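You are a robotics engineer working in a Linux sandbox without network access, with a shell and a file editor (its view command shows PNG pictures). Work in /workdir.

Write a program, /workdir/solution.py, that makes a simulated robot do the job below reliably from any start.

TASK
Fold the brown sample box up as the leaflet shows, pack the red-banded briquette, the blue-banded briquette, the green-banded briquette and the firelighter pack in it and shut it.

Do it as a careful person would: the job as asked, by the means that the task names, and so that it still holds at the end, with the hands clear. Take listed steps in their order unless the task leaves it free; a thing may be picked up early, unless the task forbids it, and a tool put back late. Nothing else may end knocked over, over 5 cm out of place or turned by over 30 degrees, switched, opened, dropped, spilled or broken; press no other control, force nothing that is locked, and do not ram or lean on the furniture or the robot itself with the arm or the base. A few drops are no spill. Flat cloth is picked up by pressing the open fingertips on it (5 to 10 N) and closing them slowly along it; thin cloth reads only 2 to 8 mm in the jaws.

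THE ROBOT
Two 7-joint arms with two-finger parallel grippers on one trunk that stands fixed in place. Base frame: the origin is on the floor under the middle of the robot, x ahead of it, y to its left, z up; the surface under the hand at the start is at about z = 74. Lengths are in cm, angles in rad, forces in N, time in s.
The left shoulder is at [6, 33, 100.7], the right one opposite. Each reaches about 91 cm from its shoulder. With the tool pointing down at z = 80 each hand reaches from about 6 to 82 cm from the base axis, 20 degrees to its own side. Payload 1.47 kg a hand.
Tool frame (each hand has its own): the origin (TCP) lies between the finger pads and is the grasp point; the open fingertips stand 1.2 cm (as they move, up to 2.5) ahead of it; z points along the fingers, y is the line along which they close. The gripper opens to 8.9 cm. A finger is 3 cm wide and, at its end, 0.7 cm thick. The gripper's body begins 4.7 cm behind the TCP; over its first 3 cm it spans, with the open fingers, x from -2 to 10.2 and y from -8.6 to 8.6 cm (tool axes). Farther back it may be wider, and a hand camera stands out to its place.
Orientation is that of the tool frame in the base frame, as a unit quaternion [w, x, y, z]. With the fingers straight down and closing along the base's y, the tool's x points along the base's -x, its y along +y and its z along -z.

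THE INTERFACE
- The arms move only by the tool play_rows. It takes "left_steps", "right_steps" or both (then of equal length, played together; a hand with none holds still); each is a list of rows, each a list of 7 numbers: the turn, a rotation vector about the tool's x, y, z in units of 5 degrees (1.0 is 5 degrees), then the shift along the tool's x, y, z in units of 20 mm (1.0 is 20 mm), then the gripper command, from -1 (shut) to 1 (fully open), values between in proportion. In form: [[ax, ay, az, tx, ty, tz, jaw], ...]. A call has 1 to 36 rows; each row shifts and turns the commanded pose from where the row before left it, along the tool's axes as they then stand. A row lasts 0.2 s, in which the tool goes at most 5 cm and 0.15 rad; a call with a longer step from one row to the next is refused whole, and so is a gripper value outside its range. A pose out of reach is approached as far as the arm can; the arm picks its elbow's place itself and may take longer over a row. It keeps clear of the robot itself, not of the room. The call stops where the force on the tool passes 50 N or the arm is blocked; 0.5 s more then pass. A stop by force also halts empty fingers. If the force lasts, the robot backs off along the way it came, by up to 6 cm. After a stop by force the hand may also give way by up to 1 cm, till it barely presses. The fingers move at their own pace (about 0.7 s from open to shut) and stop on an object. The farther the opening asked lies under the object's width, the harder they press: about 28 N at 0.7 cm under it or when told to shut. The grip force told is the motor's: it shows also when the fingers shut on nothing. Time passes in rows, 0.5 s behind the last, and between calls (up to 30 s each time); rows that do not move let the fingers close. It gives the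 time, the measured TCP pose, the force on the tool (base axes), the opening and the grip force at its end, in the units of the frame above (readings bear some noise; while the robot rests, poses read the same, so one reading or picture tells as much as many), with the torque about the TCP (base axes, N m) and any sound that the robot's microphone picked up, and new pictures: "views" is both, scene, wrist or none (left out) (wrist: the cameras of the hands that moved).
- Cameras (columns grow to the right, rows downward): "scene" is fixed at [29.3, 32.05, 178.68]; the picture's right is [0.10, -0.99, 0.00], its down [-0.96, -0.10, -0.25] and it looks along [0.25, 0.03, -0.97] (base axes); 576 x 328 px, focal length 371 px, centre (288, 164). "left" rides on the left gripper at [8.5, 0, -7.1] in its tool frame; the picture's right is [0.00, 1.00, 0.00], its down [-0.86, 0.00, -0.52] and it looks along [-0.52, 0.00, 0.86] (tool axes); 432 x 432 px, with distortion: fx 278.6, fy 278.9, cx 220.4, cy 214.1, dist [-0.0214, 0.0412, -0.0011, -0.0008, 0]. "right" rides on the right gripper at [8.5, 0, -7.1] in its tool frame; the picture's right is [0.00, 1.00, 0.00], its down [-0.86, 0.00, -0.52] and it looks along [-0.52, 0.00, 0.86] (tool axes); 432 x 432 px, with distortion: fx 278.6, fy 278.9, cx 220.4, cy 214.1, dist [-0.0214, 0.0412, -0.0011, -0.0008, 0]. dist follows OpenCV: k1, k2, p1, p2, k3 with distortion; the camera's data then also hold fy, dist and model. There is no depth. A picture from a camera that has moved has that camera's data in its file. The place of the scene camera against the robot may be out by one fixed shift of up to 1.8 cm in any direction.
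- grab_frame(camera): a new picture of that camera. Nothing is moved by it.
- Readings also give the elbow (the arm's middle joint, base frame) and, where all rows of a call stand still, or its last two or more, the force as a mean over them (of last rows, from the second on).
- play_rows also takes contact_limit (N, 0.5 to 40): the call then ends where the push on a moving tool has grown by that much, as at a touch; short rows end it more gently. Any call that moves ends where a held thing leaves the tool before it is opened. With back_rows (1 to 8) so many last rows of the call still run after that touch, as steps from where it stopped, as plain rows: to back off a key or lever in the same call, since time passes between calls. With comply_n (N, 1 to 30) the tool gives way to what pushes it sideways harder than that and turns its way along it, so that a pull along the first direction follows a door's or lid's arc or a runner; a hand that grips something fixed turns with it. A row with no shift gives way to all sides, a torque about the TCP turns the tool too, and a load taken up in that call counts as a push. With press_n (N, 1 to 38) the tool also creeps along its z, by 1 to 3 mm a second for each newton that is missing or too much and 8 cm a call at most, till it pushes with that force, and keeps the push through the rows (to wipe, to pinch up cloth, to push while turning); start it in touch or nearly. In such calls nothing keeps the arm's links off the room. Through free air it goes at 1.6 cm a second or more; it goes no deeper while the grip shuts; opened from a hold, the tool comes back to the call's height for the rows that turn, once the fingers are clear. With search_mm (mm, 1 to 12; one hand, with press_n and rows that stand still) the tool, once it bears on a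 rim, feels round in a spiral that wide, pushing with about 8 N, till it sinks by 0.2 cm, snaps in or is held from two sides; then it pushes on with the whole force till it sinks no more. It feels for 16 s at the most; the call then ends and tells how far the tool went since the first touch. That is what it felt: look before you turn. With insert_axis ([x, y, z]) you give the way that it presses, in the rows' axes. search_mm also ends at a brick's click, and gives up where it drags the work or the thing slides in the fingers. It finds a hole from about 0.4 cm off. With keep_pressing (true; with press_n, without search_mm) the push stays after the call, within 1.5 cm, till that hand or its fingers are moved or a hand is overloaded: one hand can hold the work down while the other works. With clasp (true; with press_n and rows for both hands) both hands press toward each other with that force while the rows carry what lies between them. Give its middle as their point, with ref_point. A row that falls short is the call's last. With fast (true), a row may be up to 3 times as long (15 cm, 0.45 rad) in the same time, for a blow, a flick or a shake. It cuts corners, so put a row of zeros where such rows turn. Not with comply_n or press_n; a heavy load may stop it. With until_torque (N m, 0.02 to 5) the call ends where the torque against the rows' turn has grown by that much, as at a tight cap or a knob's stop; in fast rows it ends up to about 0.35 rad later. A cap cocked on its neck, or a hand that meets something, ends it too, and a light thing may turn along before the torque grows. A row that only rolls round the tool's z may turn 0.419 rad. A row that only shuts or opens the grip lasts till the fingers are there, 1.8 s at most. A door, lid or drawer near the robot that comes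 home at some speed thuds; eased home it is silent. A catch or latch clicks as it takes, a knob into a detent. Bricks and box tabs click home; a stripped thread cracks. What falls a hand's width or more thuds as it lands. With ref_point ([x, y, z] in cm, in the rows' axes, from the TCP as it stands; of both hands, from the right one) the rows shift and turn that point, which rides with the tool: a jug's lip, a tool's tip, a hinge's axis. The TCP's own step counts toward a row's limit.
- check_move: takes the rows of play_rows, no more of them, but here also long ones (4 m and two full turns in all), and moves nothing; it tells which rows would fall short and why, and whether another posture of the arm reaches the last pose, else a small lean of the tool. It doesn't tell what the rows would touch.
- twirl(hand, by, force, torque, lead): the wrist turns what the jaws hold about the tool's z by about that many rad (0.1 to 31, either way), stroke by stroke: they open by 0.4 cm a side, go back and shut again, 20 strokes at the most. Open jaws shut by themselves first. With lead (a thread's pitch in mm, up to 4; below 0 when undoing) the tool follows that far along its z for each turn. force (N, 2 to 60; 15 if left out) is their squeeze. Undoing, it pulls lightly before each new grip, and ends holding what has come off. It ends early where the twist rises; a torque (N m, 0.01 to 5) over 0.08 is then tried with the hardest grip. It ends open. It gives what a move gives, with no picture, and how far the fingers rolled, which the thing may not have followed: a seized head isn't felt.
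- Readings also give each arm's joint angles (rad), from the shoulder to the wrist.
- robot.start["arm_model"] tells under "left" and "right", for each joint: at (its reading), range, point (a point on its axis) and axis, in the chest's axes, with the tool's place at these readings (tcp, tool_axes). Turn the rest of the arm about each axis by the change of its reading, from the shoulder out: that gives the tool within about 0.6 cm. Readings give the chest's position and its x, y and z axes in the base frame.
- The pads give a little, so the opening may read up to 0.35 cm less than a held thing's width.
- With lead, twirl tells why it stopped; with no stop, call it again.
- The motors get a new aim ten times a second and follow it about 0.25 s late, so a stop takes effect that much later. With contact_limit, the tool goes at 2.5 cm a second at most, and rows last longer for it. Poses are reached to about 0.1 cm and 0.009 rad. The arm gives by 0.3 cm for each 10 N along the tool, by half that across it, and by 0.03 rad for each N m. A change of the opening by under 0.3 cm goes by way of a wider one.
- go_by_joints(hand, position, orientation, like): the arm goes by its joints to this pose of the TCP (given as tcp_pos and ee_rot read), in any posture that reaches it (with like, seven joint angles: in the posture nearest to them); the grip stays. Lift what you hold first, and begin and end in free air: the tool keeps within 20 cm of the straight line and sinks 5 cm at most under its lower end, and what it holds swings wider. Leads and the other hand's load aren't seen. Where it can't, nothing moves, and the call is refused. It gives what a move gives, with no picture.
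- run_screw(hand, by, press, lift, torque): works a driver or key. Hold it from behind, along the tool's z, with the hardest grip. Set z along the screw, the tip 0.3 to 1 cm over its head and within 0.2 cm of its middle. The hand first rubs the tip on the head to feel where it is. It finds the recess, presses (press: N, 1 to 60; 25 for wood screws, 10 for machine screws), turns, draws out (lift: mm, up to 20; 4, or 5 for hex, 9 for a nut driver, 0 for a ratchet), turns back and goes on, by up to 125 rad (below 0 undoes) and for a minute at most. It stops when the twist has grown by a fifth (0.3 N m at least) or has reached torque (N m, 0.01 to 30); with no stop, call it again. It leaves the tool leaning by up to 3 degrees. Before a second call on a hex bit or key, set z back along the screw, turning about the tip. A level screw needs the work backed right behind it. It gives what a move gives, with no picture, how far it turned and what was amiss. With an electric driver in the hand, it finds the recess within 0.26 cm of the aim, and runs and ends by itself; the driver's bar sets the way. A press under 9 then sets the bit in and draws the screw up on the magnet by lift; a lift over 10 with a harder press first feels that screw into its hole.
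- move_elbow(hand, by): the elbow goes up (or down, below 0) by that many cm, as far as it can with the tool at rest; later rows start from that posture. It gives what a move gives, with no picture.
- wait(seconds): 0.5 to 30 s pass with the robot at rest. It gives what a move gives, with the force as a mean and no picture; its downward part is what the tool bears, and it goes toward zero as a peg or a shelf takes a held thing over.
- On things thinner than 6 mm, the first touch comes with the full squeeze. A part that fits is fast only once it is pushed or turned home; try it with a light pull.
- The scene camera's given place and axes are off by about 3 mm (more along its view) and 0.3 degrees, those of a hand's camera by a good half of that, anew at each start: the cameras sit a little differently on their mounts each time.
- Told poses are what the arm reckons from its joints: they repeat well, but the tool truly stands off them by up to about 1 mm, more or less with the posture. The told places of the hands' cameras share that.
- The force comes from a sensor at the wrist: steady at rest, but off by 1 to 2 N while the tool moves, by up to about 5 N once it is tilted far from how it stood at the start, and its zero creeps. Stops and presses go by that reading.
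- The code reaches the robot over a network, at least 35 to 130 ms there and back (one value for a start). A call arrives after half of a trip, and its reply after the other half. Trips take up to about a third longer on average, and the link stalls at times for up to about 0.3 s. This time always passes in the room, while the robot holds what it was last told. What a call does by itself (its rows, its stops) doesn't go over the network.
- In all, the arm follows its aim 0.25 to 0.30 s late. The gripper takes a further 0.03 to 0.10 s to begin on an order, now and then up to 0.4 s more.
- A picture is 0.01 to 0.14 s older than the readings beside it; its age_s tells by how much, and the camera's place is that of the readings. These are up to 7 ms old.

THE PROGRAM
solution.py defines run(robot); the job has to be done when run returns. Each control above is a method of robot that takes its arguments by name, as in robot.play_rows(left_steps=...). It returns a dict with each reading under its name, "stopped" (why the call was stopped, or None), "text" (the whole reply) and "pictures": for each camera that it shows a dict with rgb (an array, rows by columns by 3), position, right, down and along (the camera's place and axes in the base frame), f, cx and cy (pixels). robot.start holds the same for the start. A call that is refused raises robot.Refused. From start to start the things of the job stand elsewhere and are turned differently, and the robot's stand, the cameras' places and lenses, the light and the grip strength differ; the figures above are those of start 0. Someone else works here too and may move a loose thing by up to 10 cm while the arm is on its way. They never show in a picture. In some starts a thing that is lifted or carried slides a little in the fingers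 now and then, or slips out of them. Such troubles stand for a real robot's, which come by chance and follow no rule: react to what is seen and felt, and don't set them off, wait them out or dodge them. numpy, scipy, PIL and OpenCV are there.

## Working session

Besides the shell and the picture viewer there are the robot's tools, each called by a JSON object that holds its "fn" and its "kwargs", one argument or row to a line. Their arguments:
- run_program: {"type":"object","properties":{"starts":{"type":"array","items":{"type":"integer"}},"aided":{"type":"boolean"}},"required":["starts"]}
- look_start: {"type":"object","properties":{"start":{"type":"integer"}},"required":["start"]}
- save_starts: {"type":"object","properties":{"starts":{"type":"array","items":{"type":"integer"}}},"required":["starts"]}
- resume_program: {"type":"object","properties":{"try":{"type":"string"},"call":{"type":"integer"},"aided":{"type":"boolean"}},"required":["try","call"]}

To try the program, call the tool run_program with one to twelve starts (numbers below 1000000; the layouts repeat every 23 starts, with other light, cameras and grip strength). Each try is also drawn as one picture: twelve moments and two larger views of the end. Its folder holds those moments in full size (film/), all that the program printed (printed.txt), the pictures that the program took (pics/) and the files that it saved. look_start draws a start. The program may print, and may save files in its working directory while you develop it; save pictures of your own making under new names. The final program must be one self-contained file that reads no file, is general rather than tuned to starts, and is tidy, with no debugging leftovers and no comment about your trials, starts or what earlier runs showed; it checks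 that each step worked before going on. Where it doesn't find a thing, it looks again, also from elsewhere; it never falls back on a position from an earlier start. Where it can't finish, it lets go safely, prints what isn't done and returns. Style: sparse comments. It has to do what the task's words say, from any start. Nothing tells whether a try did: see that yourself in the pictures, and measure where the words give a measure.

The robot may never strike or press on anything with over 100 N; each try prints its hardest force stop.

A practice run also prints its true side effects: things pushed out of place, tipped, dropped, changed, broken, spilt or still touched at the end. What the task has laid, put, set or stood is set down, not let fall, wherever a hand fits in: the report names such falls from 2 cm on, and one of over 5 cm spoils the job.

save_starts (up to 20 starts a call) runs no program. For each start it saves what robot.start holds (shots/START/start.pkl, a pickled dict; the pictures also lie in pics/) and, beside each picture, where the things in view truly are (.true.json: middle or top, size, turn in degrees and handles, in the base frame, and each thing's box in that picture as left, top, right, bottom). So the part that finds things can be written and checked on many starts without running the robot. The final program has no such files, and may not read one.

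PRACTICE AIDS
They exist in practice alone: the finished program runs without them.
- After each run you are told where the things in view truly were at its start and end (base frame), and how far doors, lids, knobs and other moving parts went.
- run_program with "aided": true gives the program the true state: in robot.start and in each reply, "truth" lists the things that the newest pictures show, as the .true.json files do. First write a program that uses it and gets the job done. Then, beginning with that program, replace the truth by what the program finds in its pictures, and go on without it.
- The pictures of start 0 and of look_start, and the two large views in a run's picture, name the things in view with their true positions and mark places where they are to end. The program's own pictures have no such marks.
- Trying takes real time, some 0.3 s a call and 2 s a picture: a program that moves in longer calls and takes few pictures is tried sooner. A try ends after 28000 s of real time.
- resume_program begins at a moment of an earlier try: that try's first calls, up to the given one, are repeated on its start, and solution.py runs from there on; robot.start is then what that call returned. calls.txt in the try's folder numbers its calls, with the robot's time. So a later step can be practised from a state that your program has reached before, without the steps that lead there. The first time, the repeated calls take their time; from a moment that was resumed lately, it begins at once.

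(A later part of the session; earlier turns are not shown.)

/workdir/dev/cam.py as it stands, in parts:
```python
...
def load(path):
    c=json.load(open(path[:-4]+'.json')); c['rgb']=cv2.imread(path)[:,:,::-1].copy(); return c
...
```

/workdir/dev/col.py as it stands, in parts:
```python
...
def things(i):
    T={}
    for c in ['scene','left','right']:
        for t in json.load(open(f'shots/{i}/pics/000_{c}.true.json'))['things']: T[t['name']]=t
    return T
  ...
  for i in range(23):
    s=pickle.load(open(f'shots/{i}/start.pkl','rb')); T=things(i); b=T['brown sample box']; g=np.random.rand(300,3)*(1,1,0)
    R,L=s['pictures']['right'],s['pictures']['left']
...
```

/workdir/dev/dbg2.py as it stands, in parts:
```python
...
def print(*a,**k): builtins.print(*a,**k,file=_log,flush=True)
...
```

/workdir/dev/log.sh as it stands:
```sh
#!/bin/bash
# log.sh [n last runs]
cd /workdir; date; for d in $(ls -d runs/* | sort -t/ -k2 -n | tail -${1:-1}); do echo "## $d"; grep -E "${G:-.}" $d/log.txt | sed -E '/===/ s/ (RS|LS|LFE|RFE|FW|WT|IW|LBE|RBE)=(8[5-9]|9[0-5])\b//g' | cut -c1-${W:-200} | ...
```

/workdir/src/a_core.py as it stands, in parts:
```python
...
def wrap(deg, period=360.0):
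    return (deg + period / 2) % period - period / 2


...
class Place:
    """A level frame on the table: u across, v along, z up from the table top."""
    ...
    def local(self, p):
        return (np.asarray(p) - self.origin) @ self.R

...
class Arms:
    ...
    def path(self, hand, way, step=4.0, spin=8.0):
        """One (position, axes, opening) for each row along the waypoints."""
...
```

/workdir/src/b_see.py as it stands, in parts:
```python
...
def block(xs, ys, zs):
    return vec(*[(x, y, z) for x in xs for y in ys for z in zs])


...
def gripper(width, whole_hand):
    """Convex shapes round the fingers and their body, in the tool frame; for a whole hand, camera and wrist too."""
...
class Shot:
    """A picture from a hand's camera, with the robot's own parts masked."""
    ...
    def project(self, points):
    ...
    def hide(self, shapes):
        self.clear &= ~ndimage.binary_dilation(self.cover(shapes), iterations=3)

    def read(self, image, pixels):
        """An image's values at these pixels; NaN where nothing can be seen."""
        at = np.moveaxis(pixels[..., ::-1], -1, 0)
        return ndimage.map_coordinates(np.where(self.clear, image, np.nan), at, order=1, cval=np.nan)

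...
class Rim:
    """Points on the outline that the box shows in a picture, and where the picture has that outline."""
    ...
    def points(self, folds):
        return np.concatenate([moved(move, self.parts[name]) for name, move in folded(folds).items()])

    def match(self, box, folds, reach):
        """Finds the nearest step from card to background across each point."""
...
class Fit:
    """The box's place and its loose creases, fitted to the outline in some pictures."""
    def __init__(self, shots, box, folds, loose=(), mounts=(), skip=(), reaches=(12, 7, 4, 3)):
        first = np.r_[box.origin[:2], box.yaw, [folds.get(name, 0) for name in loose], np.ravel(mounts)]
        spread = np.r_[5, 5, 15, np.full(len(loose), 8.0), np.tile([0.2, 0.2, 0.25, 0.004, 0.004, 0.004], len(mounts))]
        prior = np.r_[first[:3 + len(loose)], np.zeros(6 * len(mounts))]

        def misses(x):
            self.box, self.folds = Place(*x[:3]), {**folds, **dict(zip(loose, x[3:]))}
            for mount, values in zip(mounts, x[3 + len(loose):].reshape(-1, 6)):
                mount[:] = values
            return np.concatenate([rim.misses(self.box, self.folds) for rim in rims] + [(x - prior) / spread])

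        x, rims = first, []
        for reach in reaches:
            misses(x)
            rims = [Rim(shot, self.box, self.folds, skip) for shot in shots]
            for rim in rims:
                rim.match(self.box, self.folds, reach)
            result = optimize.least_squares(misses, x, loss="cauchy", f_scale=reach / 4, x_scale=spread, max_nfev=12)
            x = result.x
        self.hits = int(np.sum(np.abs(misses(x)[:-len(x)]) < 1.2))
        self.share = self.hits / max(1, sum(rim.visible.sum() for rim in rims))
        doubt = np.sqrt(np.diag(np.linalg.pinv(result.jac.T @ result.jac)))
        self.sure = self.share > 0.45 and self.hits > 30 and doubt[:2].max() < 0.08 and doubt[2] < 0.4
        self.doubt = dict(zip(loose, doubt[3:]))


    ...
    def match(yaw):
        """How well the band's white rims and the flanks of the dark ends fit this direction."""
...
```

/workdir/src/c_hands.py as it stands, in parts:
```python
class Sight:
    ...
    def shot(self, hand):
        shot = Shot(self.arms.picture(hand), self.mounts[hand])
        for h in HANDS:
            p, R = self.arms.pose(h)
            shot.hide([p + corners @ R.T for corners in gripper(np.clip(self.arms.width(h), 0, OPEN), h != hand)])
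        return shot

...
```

```bash
cd /workdir && dev/log.sh 3
```

```text
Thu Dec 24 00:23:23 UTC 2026
## runs/042_start0
2s   items red[ 0.2  0.1 -2. ] blu[0.2 0.  1. ] gre[ 0.7  0.2 -3. ] fir[0.2 0.1 0.2]
table [38.79 -3.7 ] 0.0 box [53.94 17.78] -94.91987971323087
2s === 0 laying out the blank box(54.4,17.7,-95)
20s   fit#1 OK [15.3 21.3] -94.9 err [ 0.12 -0.3   0.06] 135 0.71  
20s   items
38s   fit#2 OK [ 7.9 18.5] -93.0 err [ 0.17 -0.28 -0.03] 147 0.81  
38s   items
43s   fit#3 OK [ 7.9 18.6] -93.0 err [ 0.12 -0.27  0.04] 154 0.81  
43s   items
60s   fit#4 OK [ 5.5 18.4] -91.1 err [ 0.16 -0.26 -0.15] 166 0.8  
60s   items
63s   fit#5 OK [ 5.6 18.6] -91.0 err [ 0.05 -0.25 -0.01] 155 0.81  
63s   items
79s   fit#6 OK [ 4.9 18.4] -90.8 err [ 0.15 -0.25  0.2 ] 160 0.79  
79s   items
82s   fit#7 OK [ 4.9 18.5] -90.7 err [ 0.11 -0.25  0.29] 156 0.81  
82s   items
98s   fit#8 OK [ 4.5 18.5] -90.4 err [ 0.12 -0.27  0.56] 161 0.81  
98s   items
102s   fit#9 OK [ 4.5 18.5] -90.5 err [ 0.12 -0.27  0.51] 154 0.81  
102s   items
117s   fit#10 OK [ 4.3 18.5] -90.3 err [ 0.14 -0.2  -0.33] 159 0.82  
117s   items
121s   fit#11 OK [ 4.3 18.5] -90.3 err [ 0.1  -0.22 -0.32] 156 0.81  
121s   items
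136s   fit#12 OK [ 4.2 18.5] -90.4 err [ 0.13 -0.23 -0.37] 156 0.8  
136s   items
136s === 1 measuring the blank box(43.2,14.9,-90)
Trouble: the pictures of the blank disagree
183s   fit#13 OK [ 3.9 18.7] -89.7 err [-0.15 -0.49  0.31] 93 0.57  
Trouble: the pictures of the blank disagree
232s   fit#14 OK [ 3.9 18.7] -89.6 err [-0.15 -0.52  0.44] 90 0.55  
Trouble: the pictures of the blank disagree
281s   fit#15 OK [ 3.9 18.7] -89.5 err [-0.14 -0.5   0.45] 91 0.56  
Trouble: the pictures of the blank disagree
322s === GAVE UP the pictures of the blank disagree box(43.2,14.9,-90)
## runs/042_start10
2s   items red[-0.5  0.1 -1. ] blu[-0.4 -0.1 -1. ] gre[-0.4  0.2  2. ] fir[0.2 0.6 0.3]
table [33.78  0.78] 0.0 box [56.29 20.35] -258.0122942117011
2s === 0 laying out the blank box(56.3,20.0,102)
20s   fit#1 OK [22.5 19.2] -257.8 err [-0.01  0.01  0.23] 81 0.76  
20s   items
24s   items blu[ 0.1  0.1 -1. ] gre[0.2 0.3 2. ]
50s   items red[-3.6  0.2 11. ] gre[-0.1 -0.2  2. ] fir[ 0.1  0.2 -0.1]
79s   fit#2 OK [22.4 19.2] -257.6 err [0.01 0.11 0.37] 84 0.82  
79s   items
   >> stopped in row 2 (left hand): the held thing left the tool; the commanded pose is now the measured one []
99s   fit#3 OK [18.1 27.5] -248.4 err [-0.02  0.07 -0.44] 93 0.69  
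99s   items
104s   fit#4 OK [18.1 27.5] -248.5 err [-0.02  0.05 -0.45] 100 0.74  
104s   items
125s   fit#5 OK [17.6 27.7] -247.1 err [-0.04  0.02 -0.11] 96 0.72  1.6s
125s   items
130s   fit#6 OK [17.6 27.7] -247.2 err [-0.04  0.03 -0.17] 97 0.71  
130s   items
149s   fit#7 OK [17.1 27.8] -245.9 err [-0.07  0.07  0.14] 90 0.7  1.6s
149s   items
154s   fit#8 OK [17.1 27.8] -245.9 err [-0.06  0.06  0.13] 97 0.7  
154s   items
172s   fit#9 OK [16.8 28. ] -245.1 err [-0.06 -0.01 -0.07] 91 0.71  2.0s
172s   items
177s   fit#10 OK [16.7 28. ] -245.1 err [-0.05 -0.01 -0.11] 96 0.69  
177s   items
   >> stopped in row 2 (left hand): the held thing left the tool; the commanded pose is now the measured one []
199s   fit#11 OK [16.7 28. ] -245.0 err [-0.02 -0.02  0.  ] 91 0.71  1.9s
199s   items
204s   fit#12 OK [16.7 28. ] -245.0 err [-0.03  0.05 -0.01] 103 0.75  
204s   items
222s   fit#13 OK [16.6 27.9] -244.5 err [-0.08  0.08 -0.54] 91 0.71  1.7s
222s   items
227s   fit#14 OK [16.6 27.9] -244.6 err [-0.09  0.07 -0.58] 97 0.69  
227s   items
   >> stopped in row 2 (left hand): the held thing left the tool; the commanded pose is now the measured one []
247s   fit#15 OK [16.5 27.8] -244.1 err [-0.09  0.01 -0.06] 92 0.69  1.6s
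247s   items
252s   fit#16 OK [16.5 27.8] -244.1 err [-0.09  0.05 -0.1 ] 99 0.72  
252s   items
   >> stopped in row 2 (left hand): the held thing left the tool; the commanded pose is now the measured one []
273s   fit#17 OK [16.6 27.8] -243.8 err [-0.06 -0.03  0.18] 94 0.7  1.8s
273s   items
278s   fit#18 OK [16.5 27.8] -243.8 err [-0.06  0.02  0.16] 100 0.71  
278s   items
   >> stopped in row 2 (left hand): the held thing left the tool; the commanded pose is now the measured one []
298s   fit#19 OK [16.5 27.8] -243.7 err [-0.03  0.    0.26] 95 0.7  2.0s
298s   items
303s   fit#20 OK [16.5 27.8] -243.8 err [-0.04  0.05  0.23] 96 0.7  
303s   items
   >> stopped in row 2 (left hand): the held thing left the tool; the commanded pose is now the measured one []
323s   fit#21 OK [16.5 27.8] -243.7 err [-0.05 -0.02  0.34] 92 0.72  1.9s
323s   items
328s   fit#22 OK [16.4 27.8] -243.7 err [-0.05  0.02  0.31] 99 0.7  
328s   items
348s   fit#23 OK [16.2 27.9] -243.0 err [-0.03  0.02 -0.02] 94 0.71  1.9s
348s   items
353s   fit#24 OK [16.1 27.8] -243.1 err [-0.04  0.12 -0.14] 99 0.69  
353s   items
   >> stopped in row 2 (left hand): the held thing left the tool; the commanded pose is now the measured one []
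373s   fit#25 OK [16.2 27.8] -242.6 err [-0.03  0.02  0.4 ] 93 0.71  1.8s
373s   items
378s   fit#26 OK [16.2 27.7] -242.7 err [-0.05  0.07  0.3 ] 96 0.67  
378s   items
   >> stopped in row 2 (left hand): the held thing left the tool; the commanded pose is now the measured one []
398s   fit#27 OK [16.1 27.8] -242.5 err [-0.07  0.   -0.53] 94 0.7  2.0s
398s   items
Trouble: the blank does not follow the fingers
410s   fit#28 OK [15.5 27.3] -242.3 err [-0.15  0.8  -0.3 ] 102 0.63  
417s   fit#29 OK [16.1 27.7] -242.6 err [-0.08  0.04 -0.61] 102 0.71  
417s   items
   >> stopped in row 2 (left hand): the held thing left the tool; the commanded pose is now the measured one []
437s   fit#30 OK [16.2 27.7] -242.2 err [-0.09  0.07 -0.24] 98 0.72  1.9s
437s   items
442s   fit#31 OK [16.2 27.7] -242.3 err [-0.09  0.11 -0.31] 96 0.68  
442s   items
   >> stopped in row 2 (left hand): the held thing left the tool; the commanded pose is now the measured one []
461s   fit#32 OK [16.2 27.7] -242.1 err [-0.14 -0.   -0.12] 97 0.71  2.1s
461s   items
467s   fit#33 OK [16.1 27.7] -242.2 err [-0.15  0.05 -0.21] 98 0.69  
467s   items
   >> stopped in row 2 (left hand): the held thing left the tool; the commanded pose is now the measured one []
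488s   fit#34 OK [16.1 27.6] -241.8 err [-0.07  0.02  0.16] 99 0.71  2.7s
488s   items
494s   fit#35 OK [16.1 27.6] -241.9 err [-0.08  0.02  0.09] 101 0.7  
494s   items
   >> stopped in row 2 (left hand): the held thing left the tool; the commanded pose is now the measured one []
513s   fit#36 OK [16.2 27.6] -241.7 err [-0.13  0.    0.27] 99 0.72  1.9s
513s   items
519s   fit#37 OK [16.1 27.6] -241.9 err [-0.11  0.05  0.15] 97 0.67  
519s   items
   >> stopped in row 2 (left hand): the held thing left the tool; the commanded pose is now the measured one []
538s   fit#38 OK [16.1 27.6] -241.6 err [-0.04  0.01  0.36] 97 0.68  2.1s
538s   items
544s   fit#39 OK [16.1 27.6] -241.7 err [-0.03  0.03  0.32] 101 0.7  
544s   items
   >> stopped in row 2 (left hand): the held thing left the tool; the commanded pose is now the measured one []
565s   fit#40 OK [16.2 27.6] -241.6 err [-0.06 -0.03  0.44] 102 0.71  6.1s
565s   items
572s   fit#41 OK [16.1 27.6] -241.6 err [-0.05 -0.    0.37] 99 0.69  
572s   items
   >> stopped in row 2 (left hand): the held thing left the tool; the commanded pose is now the measured one []
592s   fit#42 OK [16.1 27.6] -241.3 err [-0.06  0.   -0.33] 97 0.7  2.0s
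592s   items
597s   fit#43 OK [16.1 27.5] -241.4 err [-0.08  0.04 -0.42] 98 0.68  
597s   items
   >> stopped in row 2 (left hand): the held thing left the tool; the commanded pose is now the measured one []
617s   fit#44 OK [16.1 27.6] -241.2 err [-0.06  0.01 -0.25] 97 0.68  2.4s
617s   items
622s   fit#45 OK [16.1 27.5] -241.3 err [-0.07  0.05 -0.3 ] 99 0.69  
622s   items
   >> stopped in row 2 (left hand): the held thing left the tool; the commanded pose is now the measured one []
643s   fit#46 OK [16.1 27.6] -241.1 err [-0.05  0.05 -0.1 ] 100 0.71  1.9s
643s   items
649s   fit#47 OK [16.1 27.5] -241.2 err [-0.06  0.09 -0.22] 97 0.67  
649s   items
   >> stopped in row 2 (left hand): the held thing left the tool; the commanded pose is now the measured one []
668s   fit#48 OK [16.  27.6] -241.0 err [-0.06 -0.   -0.03] 98 0.69  2.5s
668s   items
674s   fit#49 OK [16.  27.5] -241.1 err [-0.08  0.02 -0.11] 102 0.69  
674s   items
   >> stopped in row 2 (left hand): the held thing left the tool; the commanded pose is now the measured one []
694s   fit#50 OK [16.  27.6] -241.0 err [-0.05  0.    0.04] 101 0.69  2.2s
694s   items
699s   fit#51 OK [16.  27.6] -241.0 err [-0.06  0.03 -0.01] 101 0.7  
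699s   items
   >> stopped in row 2 (left hand): the held thing left the tool; the commanded pose is now the measured one []
720s   fit#52 OK [16.  27.6] -240.8 err [-0.05  0.04  0.18] 100 0.68  2.4s
720s   items
726s   fit#53 OK [16.  27.5] -240.9 err [-0.05  0.1   0.05] 98 0.68  
726s   items
   >> stopped in row 2 (left hand): the held thing left the tool; the commanded pose is now the measured one []
746s   fit#54 OK [16.  27.6] -240.6 err [-0.05  0.05  0.36] 97 0.68  3.6s
746s   items
752s   fit#55 OK [16.  27.5] -240.7 err [-0.05  0.09  0.25] 101 0.69  
752s   items
   >> stopped in row 2 (left hand): the held thing left the tool; the commanded pose is now the measured one []
771s   fit#56 OK [16.  27.6] -240.5 err [-0.09 -0.04  0.46] 99 0.67  1.9s
771s   items
Trouble: the blank does not follow the fingers
783s   fit#57 OK [15.3 27.1] -240.3 err [-0.15  0.81  0.69] 96 0.59  
791s   fit#58 OK [15.9 27.5] -240.7 err [-0.07  0.05  0.29] 103 0.7  
791s   items
   >> stopped in row 2 (left hand): the held thing left the tool; the commanded pose is now the measured one []
811s   fit#59 OK [16.  27.5] -240.5 err [-0.12 -0.   -0.45] 98 0.69  2.5s
811s   items
816s   fit#60 OK [15.9 27.5] -240.5 err [-0.09  0.05 -0.54] 101 0.71  
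816s   items
   >> stopped in row 2 (left hand): the held thing left the tool; the commanded pose is now the measured one []
836s   fit#61 OK [16.  27.5] -240.3 err [-0.13 -0.   -0.31] 100 0.68  4.0s
836s   items
842s   fit#62 OK [16.  27.5] -240.4 err [-0.14  0.04 -0.43] 98 0.67  
842s   items
862s   fit#63 OK [16.  27.6] -239.9 err [-0.05 -0.02  0.07] 103 0.68  2.4s
862s   items
868s   fit#64 OK [15.9 27.5] -240.1 err [-0.08  0.08 -0.1 ] 101 0.67  
868s   items
   >> stopped in row 2 (left hand): the held thing left the tool; the commanded pose is now the measured one []
888s   fit#65 OK [15.9 27.5] -239.8 err [-0.09  0.04  0.25] 101 0.69  2.2s
888s   items
893s   fit#66 OK [15.9 27.5] -239.9 err [-0.12  0.1   0.14] 100 0.67  
893s   items
   >> stopped in row 2 (left hand): the held thing left the tool; the commanded pose is now the measured one []
912s   fit#67 OK [15.9 27.5] -239.6 err [-0.06  0.03 -0.56] 102 0.67  2.5s
912s   items
919s   fit#68 OK [15.9 27.4] -239.7 err [-0.06  0.05 -0.65] 105 0.71  
919s   items
   >> stopped in row 2 (left hand): the held thing left the tool; the commanded pose is now the measured one []
940s   fit#69 OK [16.  27.5] -239.5 err [-0.07 -0.01 -0.47] 101 0.67  2.5s
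940s   items
945s   fit#70 OK [15.9 27.4] -239.6 err [-0.06  0.05 -0.58] 102 0.68  
945s   items
   >> stopped in row 2 (left hand): the held thing left the tool; the commanded pose is now the measured one []
965s   fit#71 OK [16.  27.4] -239.3 err [-0.11 -0.   -0.29] 102 0.7  2.7s
965s   items
971s   fit#72 OK [15.9 27.4] -239.4 err [-0.11  0.05 -0.4 ] 102 0.69  
971s   items
989s   fit#73 OK [15.9 27.4] -239.2 err [-0.12  0.03 -0.22] 103 0.68  2.6s
989s   items
995s   fit#74 OK [15.9 27.4] -239.3 err [-0.13  0.09 -0.29] 101 0.67  
995s   items
   >> stopped in row 2 (left hand): the held thing left the tool; the commanded pose is now the measured one []
1017s   fit#75 OK [16.  27.4] -239.1 err [-0.11  0.03 -0.09] 104 0.69  3.2s
1017s   items
1023s   fit#76 OK [15.9 27.3] -239.2 err [-0.13  0.11 -0.22] 97 0.65  
1023s   items
   >> stopped in row 2 (left hand): the held thing left the tool; the commanded pose is now the measured one []
1042s   fit#77 OK [16.  27.4] -238.9 err [-0.09 -0.02  0.06] 103 0.7  2.6s
1042s   items
1048s   fit#78 OK [15.9 27.3] -239.0 err [-0.08  0.03  0.  ] 102 0.69  
1048s   items
   >> stopped in row 2 (left hand): the held thing left the tool; the commanded pose is now the measured one []
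1067s   fit#79 OK [16.  27.3] -238.9 err [-0.08  0.    0.14] 107 0.71  1.9s
1067s   items
1073s   fit#80 OK [15.9 27.3] -238.9 err [-0.09  0.06  0.12] 104 0.69  
1073s   items
   >> stopped in row 2 (left hand): the held thing left the tool; the commanded pose is now the measured one []
1094s   fit#81 OK [16.  27.3] -238.7 err [-0.1  -0.01  0.32] 103 0.67  2.0s
1094s   items
1099s   fit#82 OK [15.9 27.3] -238.8 err [-0.1   0.07  0.19] 104 0.69  
1099s   items
   >> stopped in row 2 (left hand): the held thing left the tool; the commanded pose is now the measured one []
1118s   fit#83 OK [16.  27.3] -238.6 err [-0.07 -0.01 -0.61] 106 0.68  2.5s
1118s   items
1124s   fit#84 OK [15.9 27.3] -238.6 err [-0.03 -0.02 -0.61] 107 0.71  
1124s   items
   >> stopped in row 2 (left hand): the held thing left the tool; the commanded pose is now the measured one []
1144s   fit#85 OK [16.  27.2] -238.5 err [-0.1  -0.01 -0.47] 101 0.66  2.4s
1144s   items
Trouble: the blank does not follow the fingers
1156s   fit#86 OK [15.3 26.8] -238.2 err [-0.14  0.79 -0.22] 93 0.57  
1163s   fit#87 OK [15.9 27.3] -238.6 err [-0.05  0.02 -0.55] 107 0.71  
1163s   items
   >> stopped in row 2 (left hand): the held thing left the tool; the commanded pose is now the measured one []
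1182s   fit#88 OK [15.9 27.2] -238.4 err [-0.09  0.02 -0.43] 102 0.69  2.9s
1182s   items
1188s   fit#89 OK [16.  27.3] -238.4 err [-0.09 -0.01 -0.42] 106 0.7  
1188s   items
   >> stopped in row 2 (left hand): the held thing left the tool; the commanded pose is now the measured one []
1207s   fit#90 OK [16.  27.2] -238.4 err [-0.05  0.11 -0.39] 102 0.68  1.8s
1207s   items
1212s   fit#91 OK [15.9 27.2] -238.4 err [-0.04  0.11 -0.41] 107 0.7  
1212s   items
   >> stopped in row 2 (left hand): the held thing left the tool; the commanded pose is now the measured one []
1234s   fit#92 OK [16.  27.3] -238.3 err [-0.09 -0.03 -0.25] 104 0.67  1.6s
1234s   items
1239s   fit#93 OK [15.9 27.2] -238.4 err [-0.11  0.03 -0.35] 103 0.67  
1239s   items
   >> stopped in row 2 (left hand): the held thing left the tool; the commanded pose is now the measured one []
1259s   fit#94 OK [15.9 27.2] -238.1 err [-0.07  0.02 -0.13] 105 0.7  1.9s
1259s   items
1264s   fit#95 OK [15.9 27.2] -238.2 err [-0.09  0.06 -0.22] 110 0.73  
1264s   items
   >> stopped in row 2 (left hand): the held thing left the tool; the commanded pose is now the measured one []
1284s   fit#96 OK [15.9 27.2] -238.1 err [-0.1   0.06 -0.09] 105 0.7  1.9s
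1284s   items
1289s   fit#97 OK [15.9 27.2] -238.2 err [-0.08  0.08 -0.15] 106 0.71  
1289s   items
   >> stopped in row 2 (left hand): the held thing left the tool; the commanded pose is now the measured one []
1310s   fit#98 OK [15.9 27.2] -238.1 err [-0.06  0.04 -0.06] 105 0.66  1.9s
1310s   items
1316s   fit#99 OK [15.9 27.2] -238.1 err [-0.08  0.08 -0.12] 106 0.71  
1316s   items
   >> stopped in row 2 (left hand): the held thing left the tool; the commanded pose is now the measured one []
1335s   fit#100 OK [15.9 27.2] -238.0 err [-0.1   0.06 -0.02] 105 0.71  
1335s   items
1340s   fit#101 OK [15.9 27.2] -238.1 err [-0.13  0.09 -0.08] 104 0.69  
1340s   items
   >> stopped in row 2 (left hand): the held thing left the tool; the commanded pose is now the measured one []
1360s   fit#102 OK [15.9 27.2] -237.9 err [-0.08  0.05  0.11] 102 0.68  2.4s
1360s   items
1365s   fit#103 OK [15.9 27.2] -237.9 err [-0.13  0.05  0.08] 108 0.72  
1365s   items
   >> stopped in row 2 (left hand): the held thing left the tool; the commanded pose is now the measured one []
1386s   fit#104 OK [15.9 27.2] -237.8 err [-0.02  0.    0.17] 105 0.66  1.9s
1386s   items
1391s   fit#105 OK [15.9 27.2] -237.9 err [-0.02  0.06  0.11] 110 0.72  
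1391s   items
   >> stopped in row 2 (left hand): the held thing left the tool; the commanded pose is now the measured one []
1411s   fit#106 OK [15.9 27.1] -237.7 err [-0.06  0.04  0.27] 106 0.68  2.2s
1411s   items
1416s   fit#107 OK [15.9 27.1] -237.8 err [-0.06  0.09  0.17] 105 0.7  
1416s   items
   >> stopped in row 2 (left hand): the held thing left the tool; the commanded pose is now the measured one []
1436s   fit#108 OK [15.9 27.1] -237.6 err [-0.07  0.07  0.35] 105 0.67  
1436s   items
1441s   fit#109 OK [15.8 27.1] -237.7 err [-0.05  0.12  0.28] 104 0.68  
1441s   items
   >> stopped in row 2 (left hand): the held thing left the tool; the commanded pose is now the measured one []
1462s   fit#110 OK [15.9 27.1] -237.6 err [-0.09 -0.   -0.58] 105 0.67  2.0s
1462s   items
1467s   fit#111 OK [15.8 27.1] -237.6 err [-0.07  0.02 -0.61] 109 0.73  
1467s   items
   >> stopped in row 2 (left hand): the held thing left the tool; the commanded pose is now the measured one []
1486s   fit#112 OK [15.9 27.1] -237.5 err [-0.06  0.08 -0.48] 104 0.68  2.0s
1486s   items
1492s   fit#113 OK [15.9 27.1] -237.5 err [-0.04  0.1  -0.5 ] 107 0.71  
1492s   items
   >> stopped in row 2 (left hand): the held thing left the tool; the commanded pose is now the measured one []
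1511s   fit#114 OK [15.9 27.1] -237.4 err [-0.14  0.02 -0.37] 107 0.68  2.5s
1511s   items
Trouble: the blank does not follow the fingers
1511s === GAVE UP the blank does not follow the fingers box(49.6,28.0,123)
## runs/042_start3
20s   items blu[0.2 0.1 1. ] gre[-0.1  0.3 -1. ] fir[0.1 0.3 0.6]
table [33.51 -8.96] -1.0 box [57.55  9.67] -62.783135690521064
20s === 0 laying out the blank box(57.8,9.8,-63)
32s   fit#1 OK [24.  19.5] -62.4 err [-0.23  0.17  0.6 ] 106 0.62  
32s   items
49s   fit#2 OK [17.4 17.5] -69.9 err [-0.19  0.    0.11] 99 0.58  
49s   items
54s   fit#3 OK [17.5 17.6] -69.7 err [-0.2   0.05  0.31] 91 0.57  
54s   items
70s   fit#4 OK [13.4 17.1] -74.9 err [-0.2  -0.08  0.14] 92 0.56  
70s   items
74s   fit#5 OK [13.4 17.1] -74.5 err [-0.22 -0.06  0.47] 99 0.61  
74s   items
90s   fit#6 OK [ 7.2 17.1] -82.6 err [-0.23 -0.19  0.38] 108 0.62  
90s   items
95s   fit#7 OK [ 7.1 17.1] -82.4 err [-0.27 -0.24  0.57] 122 0.66  
95s   items
110s   fit#8 OK [ 5.3 17.6] -86.0 err [-0.21 -0.17 -0.01] 130 0.59  
110s   items
114s   fit#9 OK [ 5.3 17.8] -85.7 err [-0.32 -0.19  0.35] 130 0.63  
114s   items
130s   fit#10 OK [ 4.7 17.9] -87.5 err [-0.18 -0.19 -0.53] 145 0.64  
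130s   items
133s   fit#11 OK [ 4.7 18. ] -87.2 err [-0.26 -0.19 -0.21] 158 0.77  
133s   items
148s   fit#12 OK [ 4.4 18.1] -88.1 err [-0.22 -0.24 -0.13] 144 0.64  
148s   items
152s   fit#13 OK [ 4.4 18.2] -87.9 err [-0.36 -0.29  0.13] 147 0.73  
152s   items
167s   fit#14 OK [ 4.3 18.2] -88.0 err [-0.35 -0.21  0.04] 143 0.68  
167s   items
171s   fit#15 OK [ 4.4 18.1] -88.2 err [-0.28 -0.21 -0.16] 137 0.64  
171s   items
186s   fit#16 OK [ 4.3 18.2] -88.5 err [-0.25 -0.19 -0.54] 143 0.65  
186s   items
190s   fit#17 OK [ 4.2 18.3] -88.3 err [-0.33 -0.21 -0.26] 156 0.76  
190s   items
205s   fit#18 OK [ 4.3 18.1] -88.6 err [-0.21 -0.19 -0.64] 146 0.64  
205s   items
209s   fit#19 OK [ 4.3 18.3] -88.4 err [-0.37 -0.2  -0.39] 150 0.77  
209s   items
224s   fit#20 OK [ 4.2 18.2] -88.7 err [-0.24 -0.22 -0.69] 142 0.65  
224s   items
228s   fit#21 OK [ 4.2 18.3] -88.5 err [-0.34 -0.22 -0.5 ] 153 0.78  
228s   items
243s   fit#22 OK [ 4.2 18.3] -88.6 err [-0.36 -0.27  0.4 ] 150 0.76  
243s   items
247s   fit#23 OK [ 4.2 18.3] -88.6 err [-0.35 -0.26  0.44] 145 0.74  
247s   items
262s   fit#24 OK [ 4.2 18.3] -88.6 err [-0.36 -0.27  0.36] 148 0.77  
262s   items
266s   fit#25 OK [ 4.2 18.3] -88.6 err [-0.36 -0.29  0.37] 148 0.75  
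266s   items
281s   fit#26 OK [ 4.2 18.2] -88.9 err [-0.23 -0.28  0.13] 149 0.65  
281s   items
284s   fit#27 OK [ 4.2 18.2] -88.9 err [-0.24 -0.26  0.14] 148 0.65  
284s   items
300s   fit#28 OK [ 4.1 18.2] -88.7 err [-0.31 -0.22  0.34] 140 0.67  
300s   items
Trouble: the blank does not follow the fingers
312s   fit#29 OK [ 4.5 18.1] -88.3 err [-0.11  0.09  0.66] 106 0.64  
318s   fit#30 OK [ 4.2 18.3] -88.7 err [-0.4  -0.18  0.28] 148 0.8  
318s   items
333s   fit#31 OK [ 4.1 18.2] -88.9 err [-0.26 -0.32  0.08] 147 0.65  
333s   items
337s   fit#32 OK [ 4.2 18.3] -88.7 err [-0.34 -0.31  0.33] 143 0.74  
337s   items
352s   fit#33 OK [ 4.2 18.3] -88.7 err [-0.37 -0.19  0.3 ] 139 0.72  
352s   items
356s   fit#34 OK [ 4.2 18.2] -88.9 err [-0.25 -0.21  0.1 ] 141 0.65  
356s   items
371s   fit#35 OK [ 4.1 18.4] -88.8 err [-0.33 -0.23  0.2 ] 149 0.76  
371s   items
375s   fit#36 OK [ 4.1 18.2] -89.0 err [-0.19 -0.23 -0.02] 144 0.65  
375s   items
390s   fit#37 OK [ 4.2 18.3] -88.8 err [-0.31 -0.2   0.2 ] 155 0.8  
390s   items
394s   fit#38 OK [ 4.2 18.3] -88.8 err [-0.27 -0.2   0.22] 141 0.68  
394s   items
409s   fit#39 OK [ 4.2 18.2] -89.1 err [-0.21 -0.21 -0.06] 148 0.66  
409s   items
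412s   fit#40 OK [ 4.1 18.2] -89.0 err [-0.21 -0.22 -0.01] 144 0.66  
412s   items
428s   fit#41 OK [ 4.1 18.3] -88.9 err [-0.31 -0.28  0.1 ] 150 0.78  
428s   items
431s   fit#42 OK [ 4.1 18.3] -88.8 err [-0.26 -0.25  0.16] 137 0.65  
431s   items
447s   fit#43 OK [ 4.1 18.3] -89.2 err [-0.22 -0.23 -0.17] 147 0.65  
447s   items
450s   fit#44 OK [ 4.1 18.2] -89.2 err [-0.21 -0.24 -0.17] 151 0.67  
450s   items
466s   fit#45 OK [ 4.1 18.4] -89.0 err [-0.38 -0.25  0.01] 148 0.82  
466s   items
469s   fit#46 OK [ 4.1 18.4] -89.0 err [-0.37 -0.26  0.  ] 153 0.82  
469s   items
485s   fit#47 OK [ 4.1 18.3] -89.3 err [-0.23 -0.23 -0.27] 146 0.66  
485s   items
488s   fit#48 OK [ 4.1 18.4] -89.1 err [-0.34 -0.25 -0.06] 147 0.77  
488s   items
504s   fit#49 OK [ 4.1 18.4] -89.1 err [-0.38 -0.26 -0.12] 152 0.8  
504s   items
507s   fit#50 OK [ 4.1 18.4] -89.1 err [-0.35 -0.28 -0.13] 147 0.78  
507s   items
523s   fit#51 OK [ 4.1 18.4] -89.1 err [-0.35 -0.26 -0.11] 136 0.68  
523s   items
526s   fit#52 OK [ 4.1 18.2] -89.3 err [-0.21 -0.25 -0.3 ] 144 0.65  
526s   items
541s   fit#53 OK [ 4.1 18.4] -89.1 err [-0.35 -0.27 -0.13] 143 0.74  
541s   items
545s   fit#54 OK [ 4.1 18.2] -89.3 err [-0.21 -0.25 -0.33] 149 0.66  
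545s   items
560s   fit#55 OK [ 4.1 18.4] -89.2 err [-0.39 -0.26 -0.17] 147 0.77  
560s   items
564s   fit#56 OK [ 4.1 18.4] -89.1 err [-0.36 -0.28 -0.14] 153 0.78  
564s   items
579s   fit#57 OK [ 4.1 18.4] -89.2 err [-0.36 -0.25 -0.2 ] 152 0.79  
579s   items
Trouble: the blank does not follow the fingers
591s   fit#58 OK [ 4.4 18.1] -88.9 err [-0.06  0.07  0.13] 108 0.67  
596s   fit#59 OK [ 4.1 18.4] -89.2 err [-0.37 -0.26 -0.19] 143 0.78  
596s   items
612s   fit#60 OK [ 4.1 18.4] -89.2 err [-0.36 -0.26 -0.17] 148 0.78  
612s   items
616s   fit#61 OK [ 4.1 18.4] -89.2 err [-0.34 -0.27 -0.16] 153 0.78  
616s   items
631s   fit#62 OK [ 4.1 18.4] -89.1 err [-0.36 -0.29 -0.13] 149 0.82  
631s   items
635s   fit#63 OK [ 4.1 18.3] -89.2 err [-0.32 -0.25 -0.17] 151 0.74  
635s   items
650s   fit#64 OK [ 4.1 18.4] -89.2 err [-0.37 -0.27 -0.17] 151 0.79  
650s   items
654s   fit#65 OK [ 4.1 18.4] -89.2 err [-0.36 -0.27 -0.18] 149 0.8  
654s   items
669s   fit#66 OK [ 4.1 18.4] -89.1 err [-0.33 -0.24 -0.13] 145 0.75  
669s   items
673s   fit#67 OK [ 4.1 18.4] -89.2 err [-0.33 -0.25 -0.16] 151 0.77  
673s   items
688s   fit#68 OK [ 4.1 18.3] -89.2 err [-0.32 -0.27 -0.17] 154 0.78  
688s   items
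692s   fit#69 OK [ 4.1 18.3] -89.4 err [-0.22 -0.26 -0.35] 144 0.65  
692s   items
707s   fit#70 OK [ 4.1 18.4] -89.2 err [-0.39 -0.27 -0.24] 149 0.79  
707s   items
711s   fit#71 OK [ 4.1 18.4] -89.2 err [-0.37 -0.26 -0.24] 146 0.77  
711s   items
726s   fit#72 OK [ 4.1 18.4] -89.2 err [-0.37 -0.26 -0.25] 151 0.8  
726s   items
730s   fit#73 OK [ 4.1 18.4] -89.2 err [-0.35 -0.27 -0.23] 142 0.72  
730s   items
745s   fit#74 OK [ 4.1 18.4] -89.2 err [-0.35 -0.25 -0.24] 149 0.77  
745s   items
749s   fit#75 OK [ 4.1 18.4] -89.2 err [-0.34 -0.25 -0.25] 141 0.7  
749s   items
764s   fit#76 OK [ 4.1 18.4] -89.3 err [-0.39 -0.28 -0.27] 150 0.8  
764s   items
768s   fit#77 OK [ 4.1 18.4] -89.3 err [-0.38 -0.3  -0.26] 152 0.77  
768s   items
783s   fit#78 OK [ 4.1 18.4] -89.3 err [-0.38 -0.27 -0.28] 152 0.81  
783s   items
787s   fit#79 OK [ 4.1 18.4] -89.3 err [-0.35 -0.3  -0.27] 146 0.74  
787s   items
802s   fit#80 OK [ 4.1 18.4] -89.3 err [-0.38 -0.29 -0.28] 148 0.78  
802s   items
806s   fit#81 OK [ 4.1 18.4] -89.3 err [-0.36 -0.29 -0.27] 143 0.73  
806s   items
821s   fit#82 OK [ 4.2 18.2] -89.5 err [-0.2  -0.19 -0.49] 143 0.64  
821s   items
825s   fit#83 OK [ 4.2 18.4] -89.3 err [-0.35 -0.17 -0.33] 148 0.79  
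825s   items
840s   fit#84 OK [ 4.1 18.4] -89.5 err [-0.35 -0.26 -0.47] 151 0.79  
840s   items
844s   fit#85 OK [ 4.1 18.4] -89.4 err [-0.34 -0.25 -0.42] 154 0.79  
844s   items
859s   fit#86 OK [ 4.1 18.3] -89.5 err [-0.29 -0.25 -0.48] 149 0.74  
859s   items
Trouble: the blank does not follow the fingers
870s   fit#87 OK [ 4.3 18.1] -89.2 err [-0.06 -0.02 -0.18] 108 0.67  
876s   fit#88 OK [ 4.1 18.4] -89.5 err [-0.33 -0.26 -0.51] 150 0.83  
876s   items
891s   fit#89 OK [ 4.1 18.3] -89.5 err [-0.32 -0.26 -0.46] 146 0.77  
891s   items
895s   fit#90 OK [ 4.1 18.4] -89.5 err [-0.34 -0.22 -0.5 ] 153 0.79  
895s   items
910s   fit#91 OK [ 4.1 18.3] -89.5 err [-0.32 -0.27 -0.48] 146 0.74  
910s   items
914s   fit#92 OK [ 4.1 18.4] -89.5 err [-0.35 -0.25 -0.47] 150 0.81  
914s   items
929s   fit#93 OK [ 4.1 18.4] -89.5 err [-0.34 -0.24 -0.48] 150 0.76  
929s   items
933s   fit#94 OK [ 4.1 18.4] -89.5 err [-0.33 -0.27 -0.49] 148 0.76  
933s   items
948s   fit#95 OK [ 4.1 18.4] -89.5 err [-0.36 -0.27 -0.53] 156 0.81  
948s   items
952s   fit#96 OK [ 4.1 18.4] -89.5 err [-0.34 -0.27 -0.54] 142 0.71  
952s   items
967s   fit#97 OK [ 4.1 18.4] -89.6 err [-0.34 -0.28  0.42] 151 0.8  
967s   items
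971s   fit#98 OK [ 4.1 18.4] -89.6 err [-0.33 -0.29  0.42] 146 0.73  
971s   items
986s   fit#99 OK [ 4.1 18.4] -89.6 err [-0.37 -0.2   0.39] 152 0.8  
986s   items
990s   fit#100 OK [ 4.  18.4] -89.6 err [-0.34 -0.22  0.41] 151 0.79  
990s   items
1005s   fit#101 OK [ 4.1 18.4] -89.7 err [-0.38 -0.21  0.34] 155 0.82  
1005s   items
1009s   fit#102 OK [ 4.1 18.3] -89.8 err [-0.22 -0.18  0.21] 151 0.67  
1009s   items
1009s === 1 measuring the blank box(38.1,9.0,-90)
mounts [ 0.11  0.64 -0.01 -0.01  0.   -0.  ] [-0.1   0.23  0.56 -0.01 -0.    0.  ] table [34.12 -8.95] 0.0
1049s === DONE box(38.1,9.0,-90)
```

```bash
cd /workdir
ls runs/042_start10/pics | grep png | head -8; ls runs/042_start0/pics | grep png | sed -n 15,21p; ls runs/042_start3/pics | grep png | tail -6
cat > dev/v6.py <<'E'
import pickle,json,sys,glob,warnings; warnings.simplefilter('ignore')
for f in sorted(glob.glob('/workdir/src/*.py')): exec(open(f).read())
sys.path.insert(0,'/workdir/dev'); from cam import load
np.set_printoptions(precision=3,suppress=True,linewidth=200)
def mk(path,mount,w=8.9):
    c=load(path)
    for k in ('position','right','down','along'): c[k]=np.array(c[k])
    fr=np.array([c['right'],c['down'],c['along']]); T=np.array([[0,1,0],[-.857,0,-.515],[-.515,0,.857]]); R=fr.T@T; p=c['position']-R@(8.5,0,-7.1)
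    s=Shot(c,mount); s.hide([p+k@R.T for k in gripper(w,False)]); return s
def wood(s,t): s.hide([t.points(block((x, x + 10), (-16, 0.3), (0,))) for x in range(-20, 60, 10)])
def draw(shot,box,folds,sc=1.5,gain=1):
    im=cv2.resize(np.clip(shot.rgb*gain,0,255).astype(np.uint8),None,fx=sc,fy=sc,interpolation=cv2.INTER_CUBIC); m=cv2.resize(np.uint8(shot.clear),None,fx=sc,fy=sc)
    im[m==0]=im[m==0]*.6+(0,0,60)
    r=Rim(shot,box,folds); r.match(box,folds,3); px=shot.project(box.points(r.points(folds)))
    ok=r.found&(np.linalg.norm(px-r.edges,axis=1)<1.2)
    for p,o,v,f in zip(px,ok,r.visible,r.found):
        if v: cv2.circle(im,tuple(np.int32((p+.5)*sc*8-4)),10,(0,255,0) if o else (255,255,0) if f else (255,0,0),-1,cv2.LINE_AA,3)
    return im
def loadfit(path):
    d=pickle.load(open(path,'rb')); c=dict(d['data'],rgb=cv2.imdecode(d['png'],1)); s=Shot(c,np.array(d['mount'])); s.clear=np.unpackbits(d['clear'])[:432*432].reshape(432,432)>0; return s,d
def save(ims,cols):
    ims=ims+[ims[0]*0]*(-len(ims)%cols); cv2.imwrite('/workdir/tmp/m.png',np.vstack([np.hstack(ims[k:k+cols]) for k in range(0,len(ims),cols)])[...,::-1])
E
cat > tmp/c.py <<'E'
exec(open('dev/v6.py').read())
for run,sl,box,tab in (('042_start3',slice(-6,None),Place(38.1,9,-90),Place(34,-9,0)),('042_start0',slice(14,20),Place(43.2,14.9,-90),Place(39,-4,0))):
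    fs=sorted(glob.glob(f'runs/{run}/pics/*.png'),key=lambda f:int(f.split('/')[-1].split('_')[0]))[sl]; M=np.zeros((2,6))
    S=[mk(f,M[int('right' in f)]) for f in fs]
    for s in S: wood(s,tab)
    for s in S:
        f=Fit([s],box,{}); print(f.box.origin[:2],round(f.box.yaw,2),f.hits,round(f.share,2))
    f=Fit(S,box,{},mounts=list(M)); print(run,f.box.origin[:2],f.box.yaw,f.hits,f.share,f.sure,M)
save([draw(s,f.box,{},1) for s in S],3)
E
python3 tmp/c.py
```

```text
000_left.png
000_right.png
000_scene.png
002_left.png
004_right.png
012_left.png
016_left.png
036_left.png
099_left.png
104_left.png
117_left.png
120_left.png
124_left.png
127_left.png
132_right.png
832_left.png
835_left.png
838_left.png
843_right.png
846_right.png
852_right.png
[37.969  9.394] -89.29 116 0.89
[38.149  8.815] -90.23 100 0.65
[37.501  8.749] -89.68 76 0.52
[37.199  9.363] -90.61 75 0.52
[37.293  9.078] -90.42 69 0.45
[38.503  8.923] -89.44 109 0.69
042_start3 [37.782  8.988] -89.78658263508478 651 0.744 True [[ 0.102  0.677 -0.013 -0.009  0.002 -0.001]
 [-0.032  0.32   0.555 -0.014 -0.001  0.003]]
[43.098 14.763] -90.33 160 0.83
[43.081 14.797] -90.32 156 0.81
[42.967 14.777] -90.37 157 0.8
[42.956 14.798] -90.13 111 0.93
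[42.798 15.107] -90.67 92 0.59
[43.282 15.054] -90.46 119 0.79
042_start0 [43.102 15.052] -91.7757921127605 805 0.7954545454545454 False [[-0.137 -0.381 -0.17   0.006  0.004 -0.025]
 [ 0.     0.     0.     0.     0.     0.   ]]
```

View /workdir/tmp/m.png

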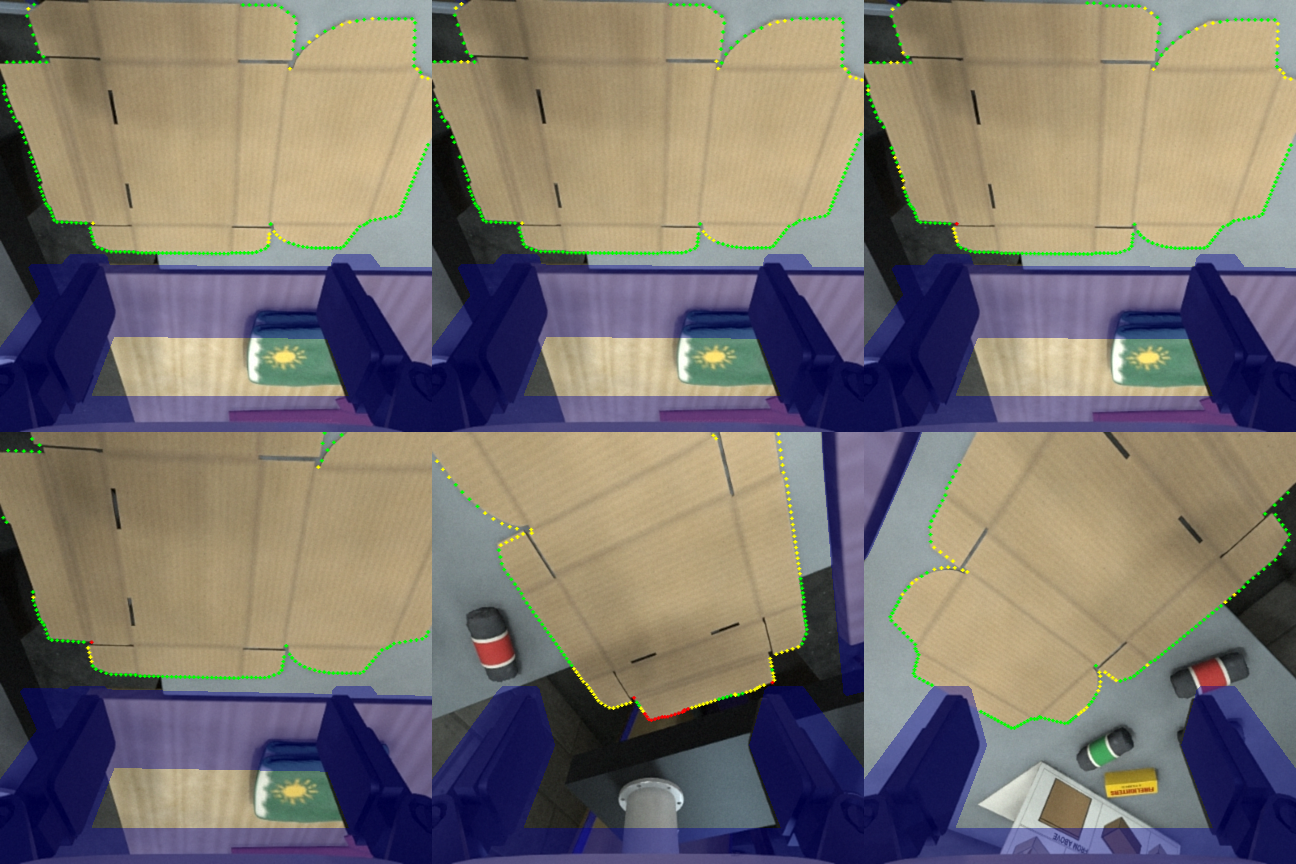

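```bash
cd /workdir && cat > tmp/c.py <<'E'
exec(open('dev/v6.py').read())
from col import things
E=[]
for i in range(23):
    s=pickle.load(open(f'shots/{i}/start.pkl','rb')); T=things(i); b=T['brown sample box']; tb=Place(*b['centre'][:2],b['yaw'])
    q=mk(f'shots/{i}/pics/000_right.png',np.zeros(6)); f=Fit([q],tb,{})
    E.append(np.r_[(f.box.origin-tb.origin)[:2],tb.local(f.box.origin)[:2],wrap(f.box.yaw-tb.yaw),f.share,f.sure])
E=np.array(E); print(E.mean(0),E.std(0),E[:,5].min(),E[10])
src=open('src/b_see.py').read()
for run,sl,box,tab in (('042_start3',slice(-6,None),Place(38.1,9,-89.5),Place(34,-9,0)),('042_start0',slice(17,23),Place(43.2,14.9,-90.4),Place(39,-4,0))):
  fs=sorted(glob.glob(f'runs/{run}/pics/*.png'),key=lambda f:int(f.split('/')[-1].split('_')[0]))[sl]; print([f[-12:] for f in fs])
  for k in (1,3,6,12):
    exec(src.replace('[0.2, 0.2, 0.25, 0.004, 0.004, 0.004]',f'np.array([0.2, 0.2, 0.25, 0.004, 0.004, 0.004])/{k}'))
    M=np.zeros((2,6)); S=[mk(f,M[int('right' in f)]) for f in fs]
    for s in S: wood(s,tab)
    f=Fit(S,box,{},mounts=list(M)); print(k,(f.box.origin-box.origin)[:2],round(f.box.yaw-box.yaw,2),f.hits,round(f.share,2),f.sure,M.ravel())
    print('    ',[(Fit([s],box,{}).box.origin-box.origin)[:2].round(2).tolist() for s in S])
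E
python3 tmp/c.py
```

```text
[-0.04 -0.02 -0.02 -0.05  0.05  0.8   1.  ] [0.21 0.15 0.13 0.22 0.26 0.13 0.  ] 0.4745762711864407 [-0.05 -0.25 -0.23  0.1   0.3   0.73  1.  ]
['832_left.png', '835_left.png', '838_left.png', '43_right.png', '46_right.png', '52_right.png']
1 [-0.31 -0.01] -0.36 644 0.74 True [ 0.11  0.65 -0.01 -0.01  0.   -0.   -0.09  0.21  0.57 -0.01 -0.    0.  ]
     [[-0.29, 0.04], [-0.35, -0.01], [-0.23, -0.04], [-0.38, -0.01], [-0.34, 0.06], [-0.29, -0.05]]
3 [-0.32 -0.02] -0.23 654 0.75 True [ 0.03  0.65 -0.02 -0.01  0.   -0.   -0.    0.27  0.55 -0.01 -0.    0.  ]
     [[-0.29, 0.03], [-0.36, -0.02], [-0.23, -0.06], [-0.4, -0.02], [-0.35, 0.04], [-0.3, -0.03]]
6 [-0.31 -0.01] -0.24 652 0.74 True [ 0.02  0.62 -0.02 -0.01 -0.   -0.   -0.    0.18  0.55 -0.01 -0.    0.01]
     [[-0.29, 0.03], [-0.36, -0.02], [-0.23, -0.07], [-0.37, -0.02], [-0.35, 0.05], [-0.29, -0.03]]
12 [-0.28  0.  ] -0.27 644 0.74 True [ 0.01  0.32 -0.03 -0.   -0.   -0.   -0.    0.    0.56 -0.01 -0.    0.01]
     [[-0.25, 0.05], [-0.36, -0.01], [-0.21, -0.04], [-0.33, -0.02], [-0.34, 0.06], [-0.26, 0.01]]
['120_left.png', '124_left.png', '127_left.png', '32_right.png', '36_right.png', '41_right.png']
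1 [-0.23  0.03] 0.1 596 0.67 True [ 0.07  0.12 -0.18 -0.01 -0.    0.   -0.03  0.04 -0.01 -0.    0.    0.  ]
     [[-0.18, 0.12], [-0.3, 0.05], [-0.19, 0.07], [-0.59, 0.02], [-0.63, -0.02], [-0.23, -0.01]]
3 [-0.22  0.03] 0.09 598 0.67 True [ 0.04  0.04 -0.18 -0.01 -0.    0.   -0.03  0.02 -0.01  0.    0.    0.  ]
     [[-0.18, 0.11], [-0.3, 0.05], [-0.17, 0.08], [-0.58, 0.02], [-0.64, -0.02], [-0.22, -0.01]]
6 [-0.22  0.03] 0.09 596 0.67 True [ 0.    0.01 -0.18 -0.   -0.    0.   -0.04  0.01 -0.01  0.    0.    0.  ]
     [[-0.18, 0.11], [-0.3, 0.06], [-0.18, 0.07], [-0.58, 0.02], [-0.63, -0.02], [-0.22, -0.01]]
12 [-0.22  0.03] 0.09 594 0.67 True [ 0.    0.   -0.18 -0.   -0.    0.   -0.04  0.01 -0.    0.    0.    0.  ]
     [[-0.18, 0.11], [-0.3, 0.06], [-0.17, 0.07], [-0.58, 0.02], [-0.63, -0.02], [-0.22, -0.01]]
```

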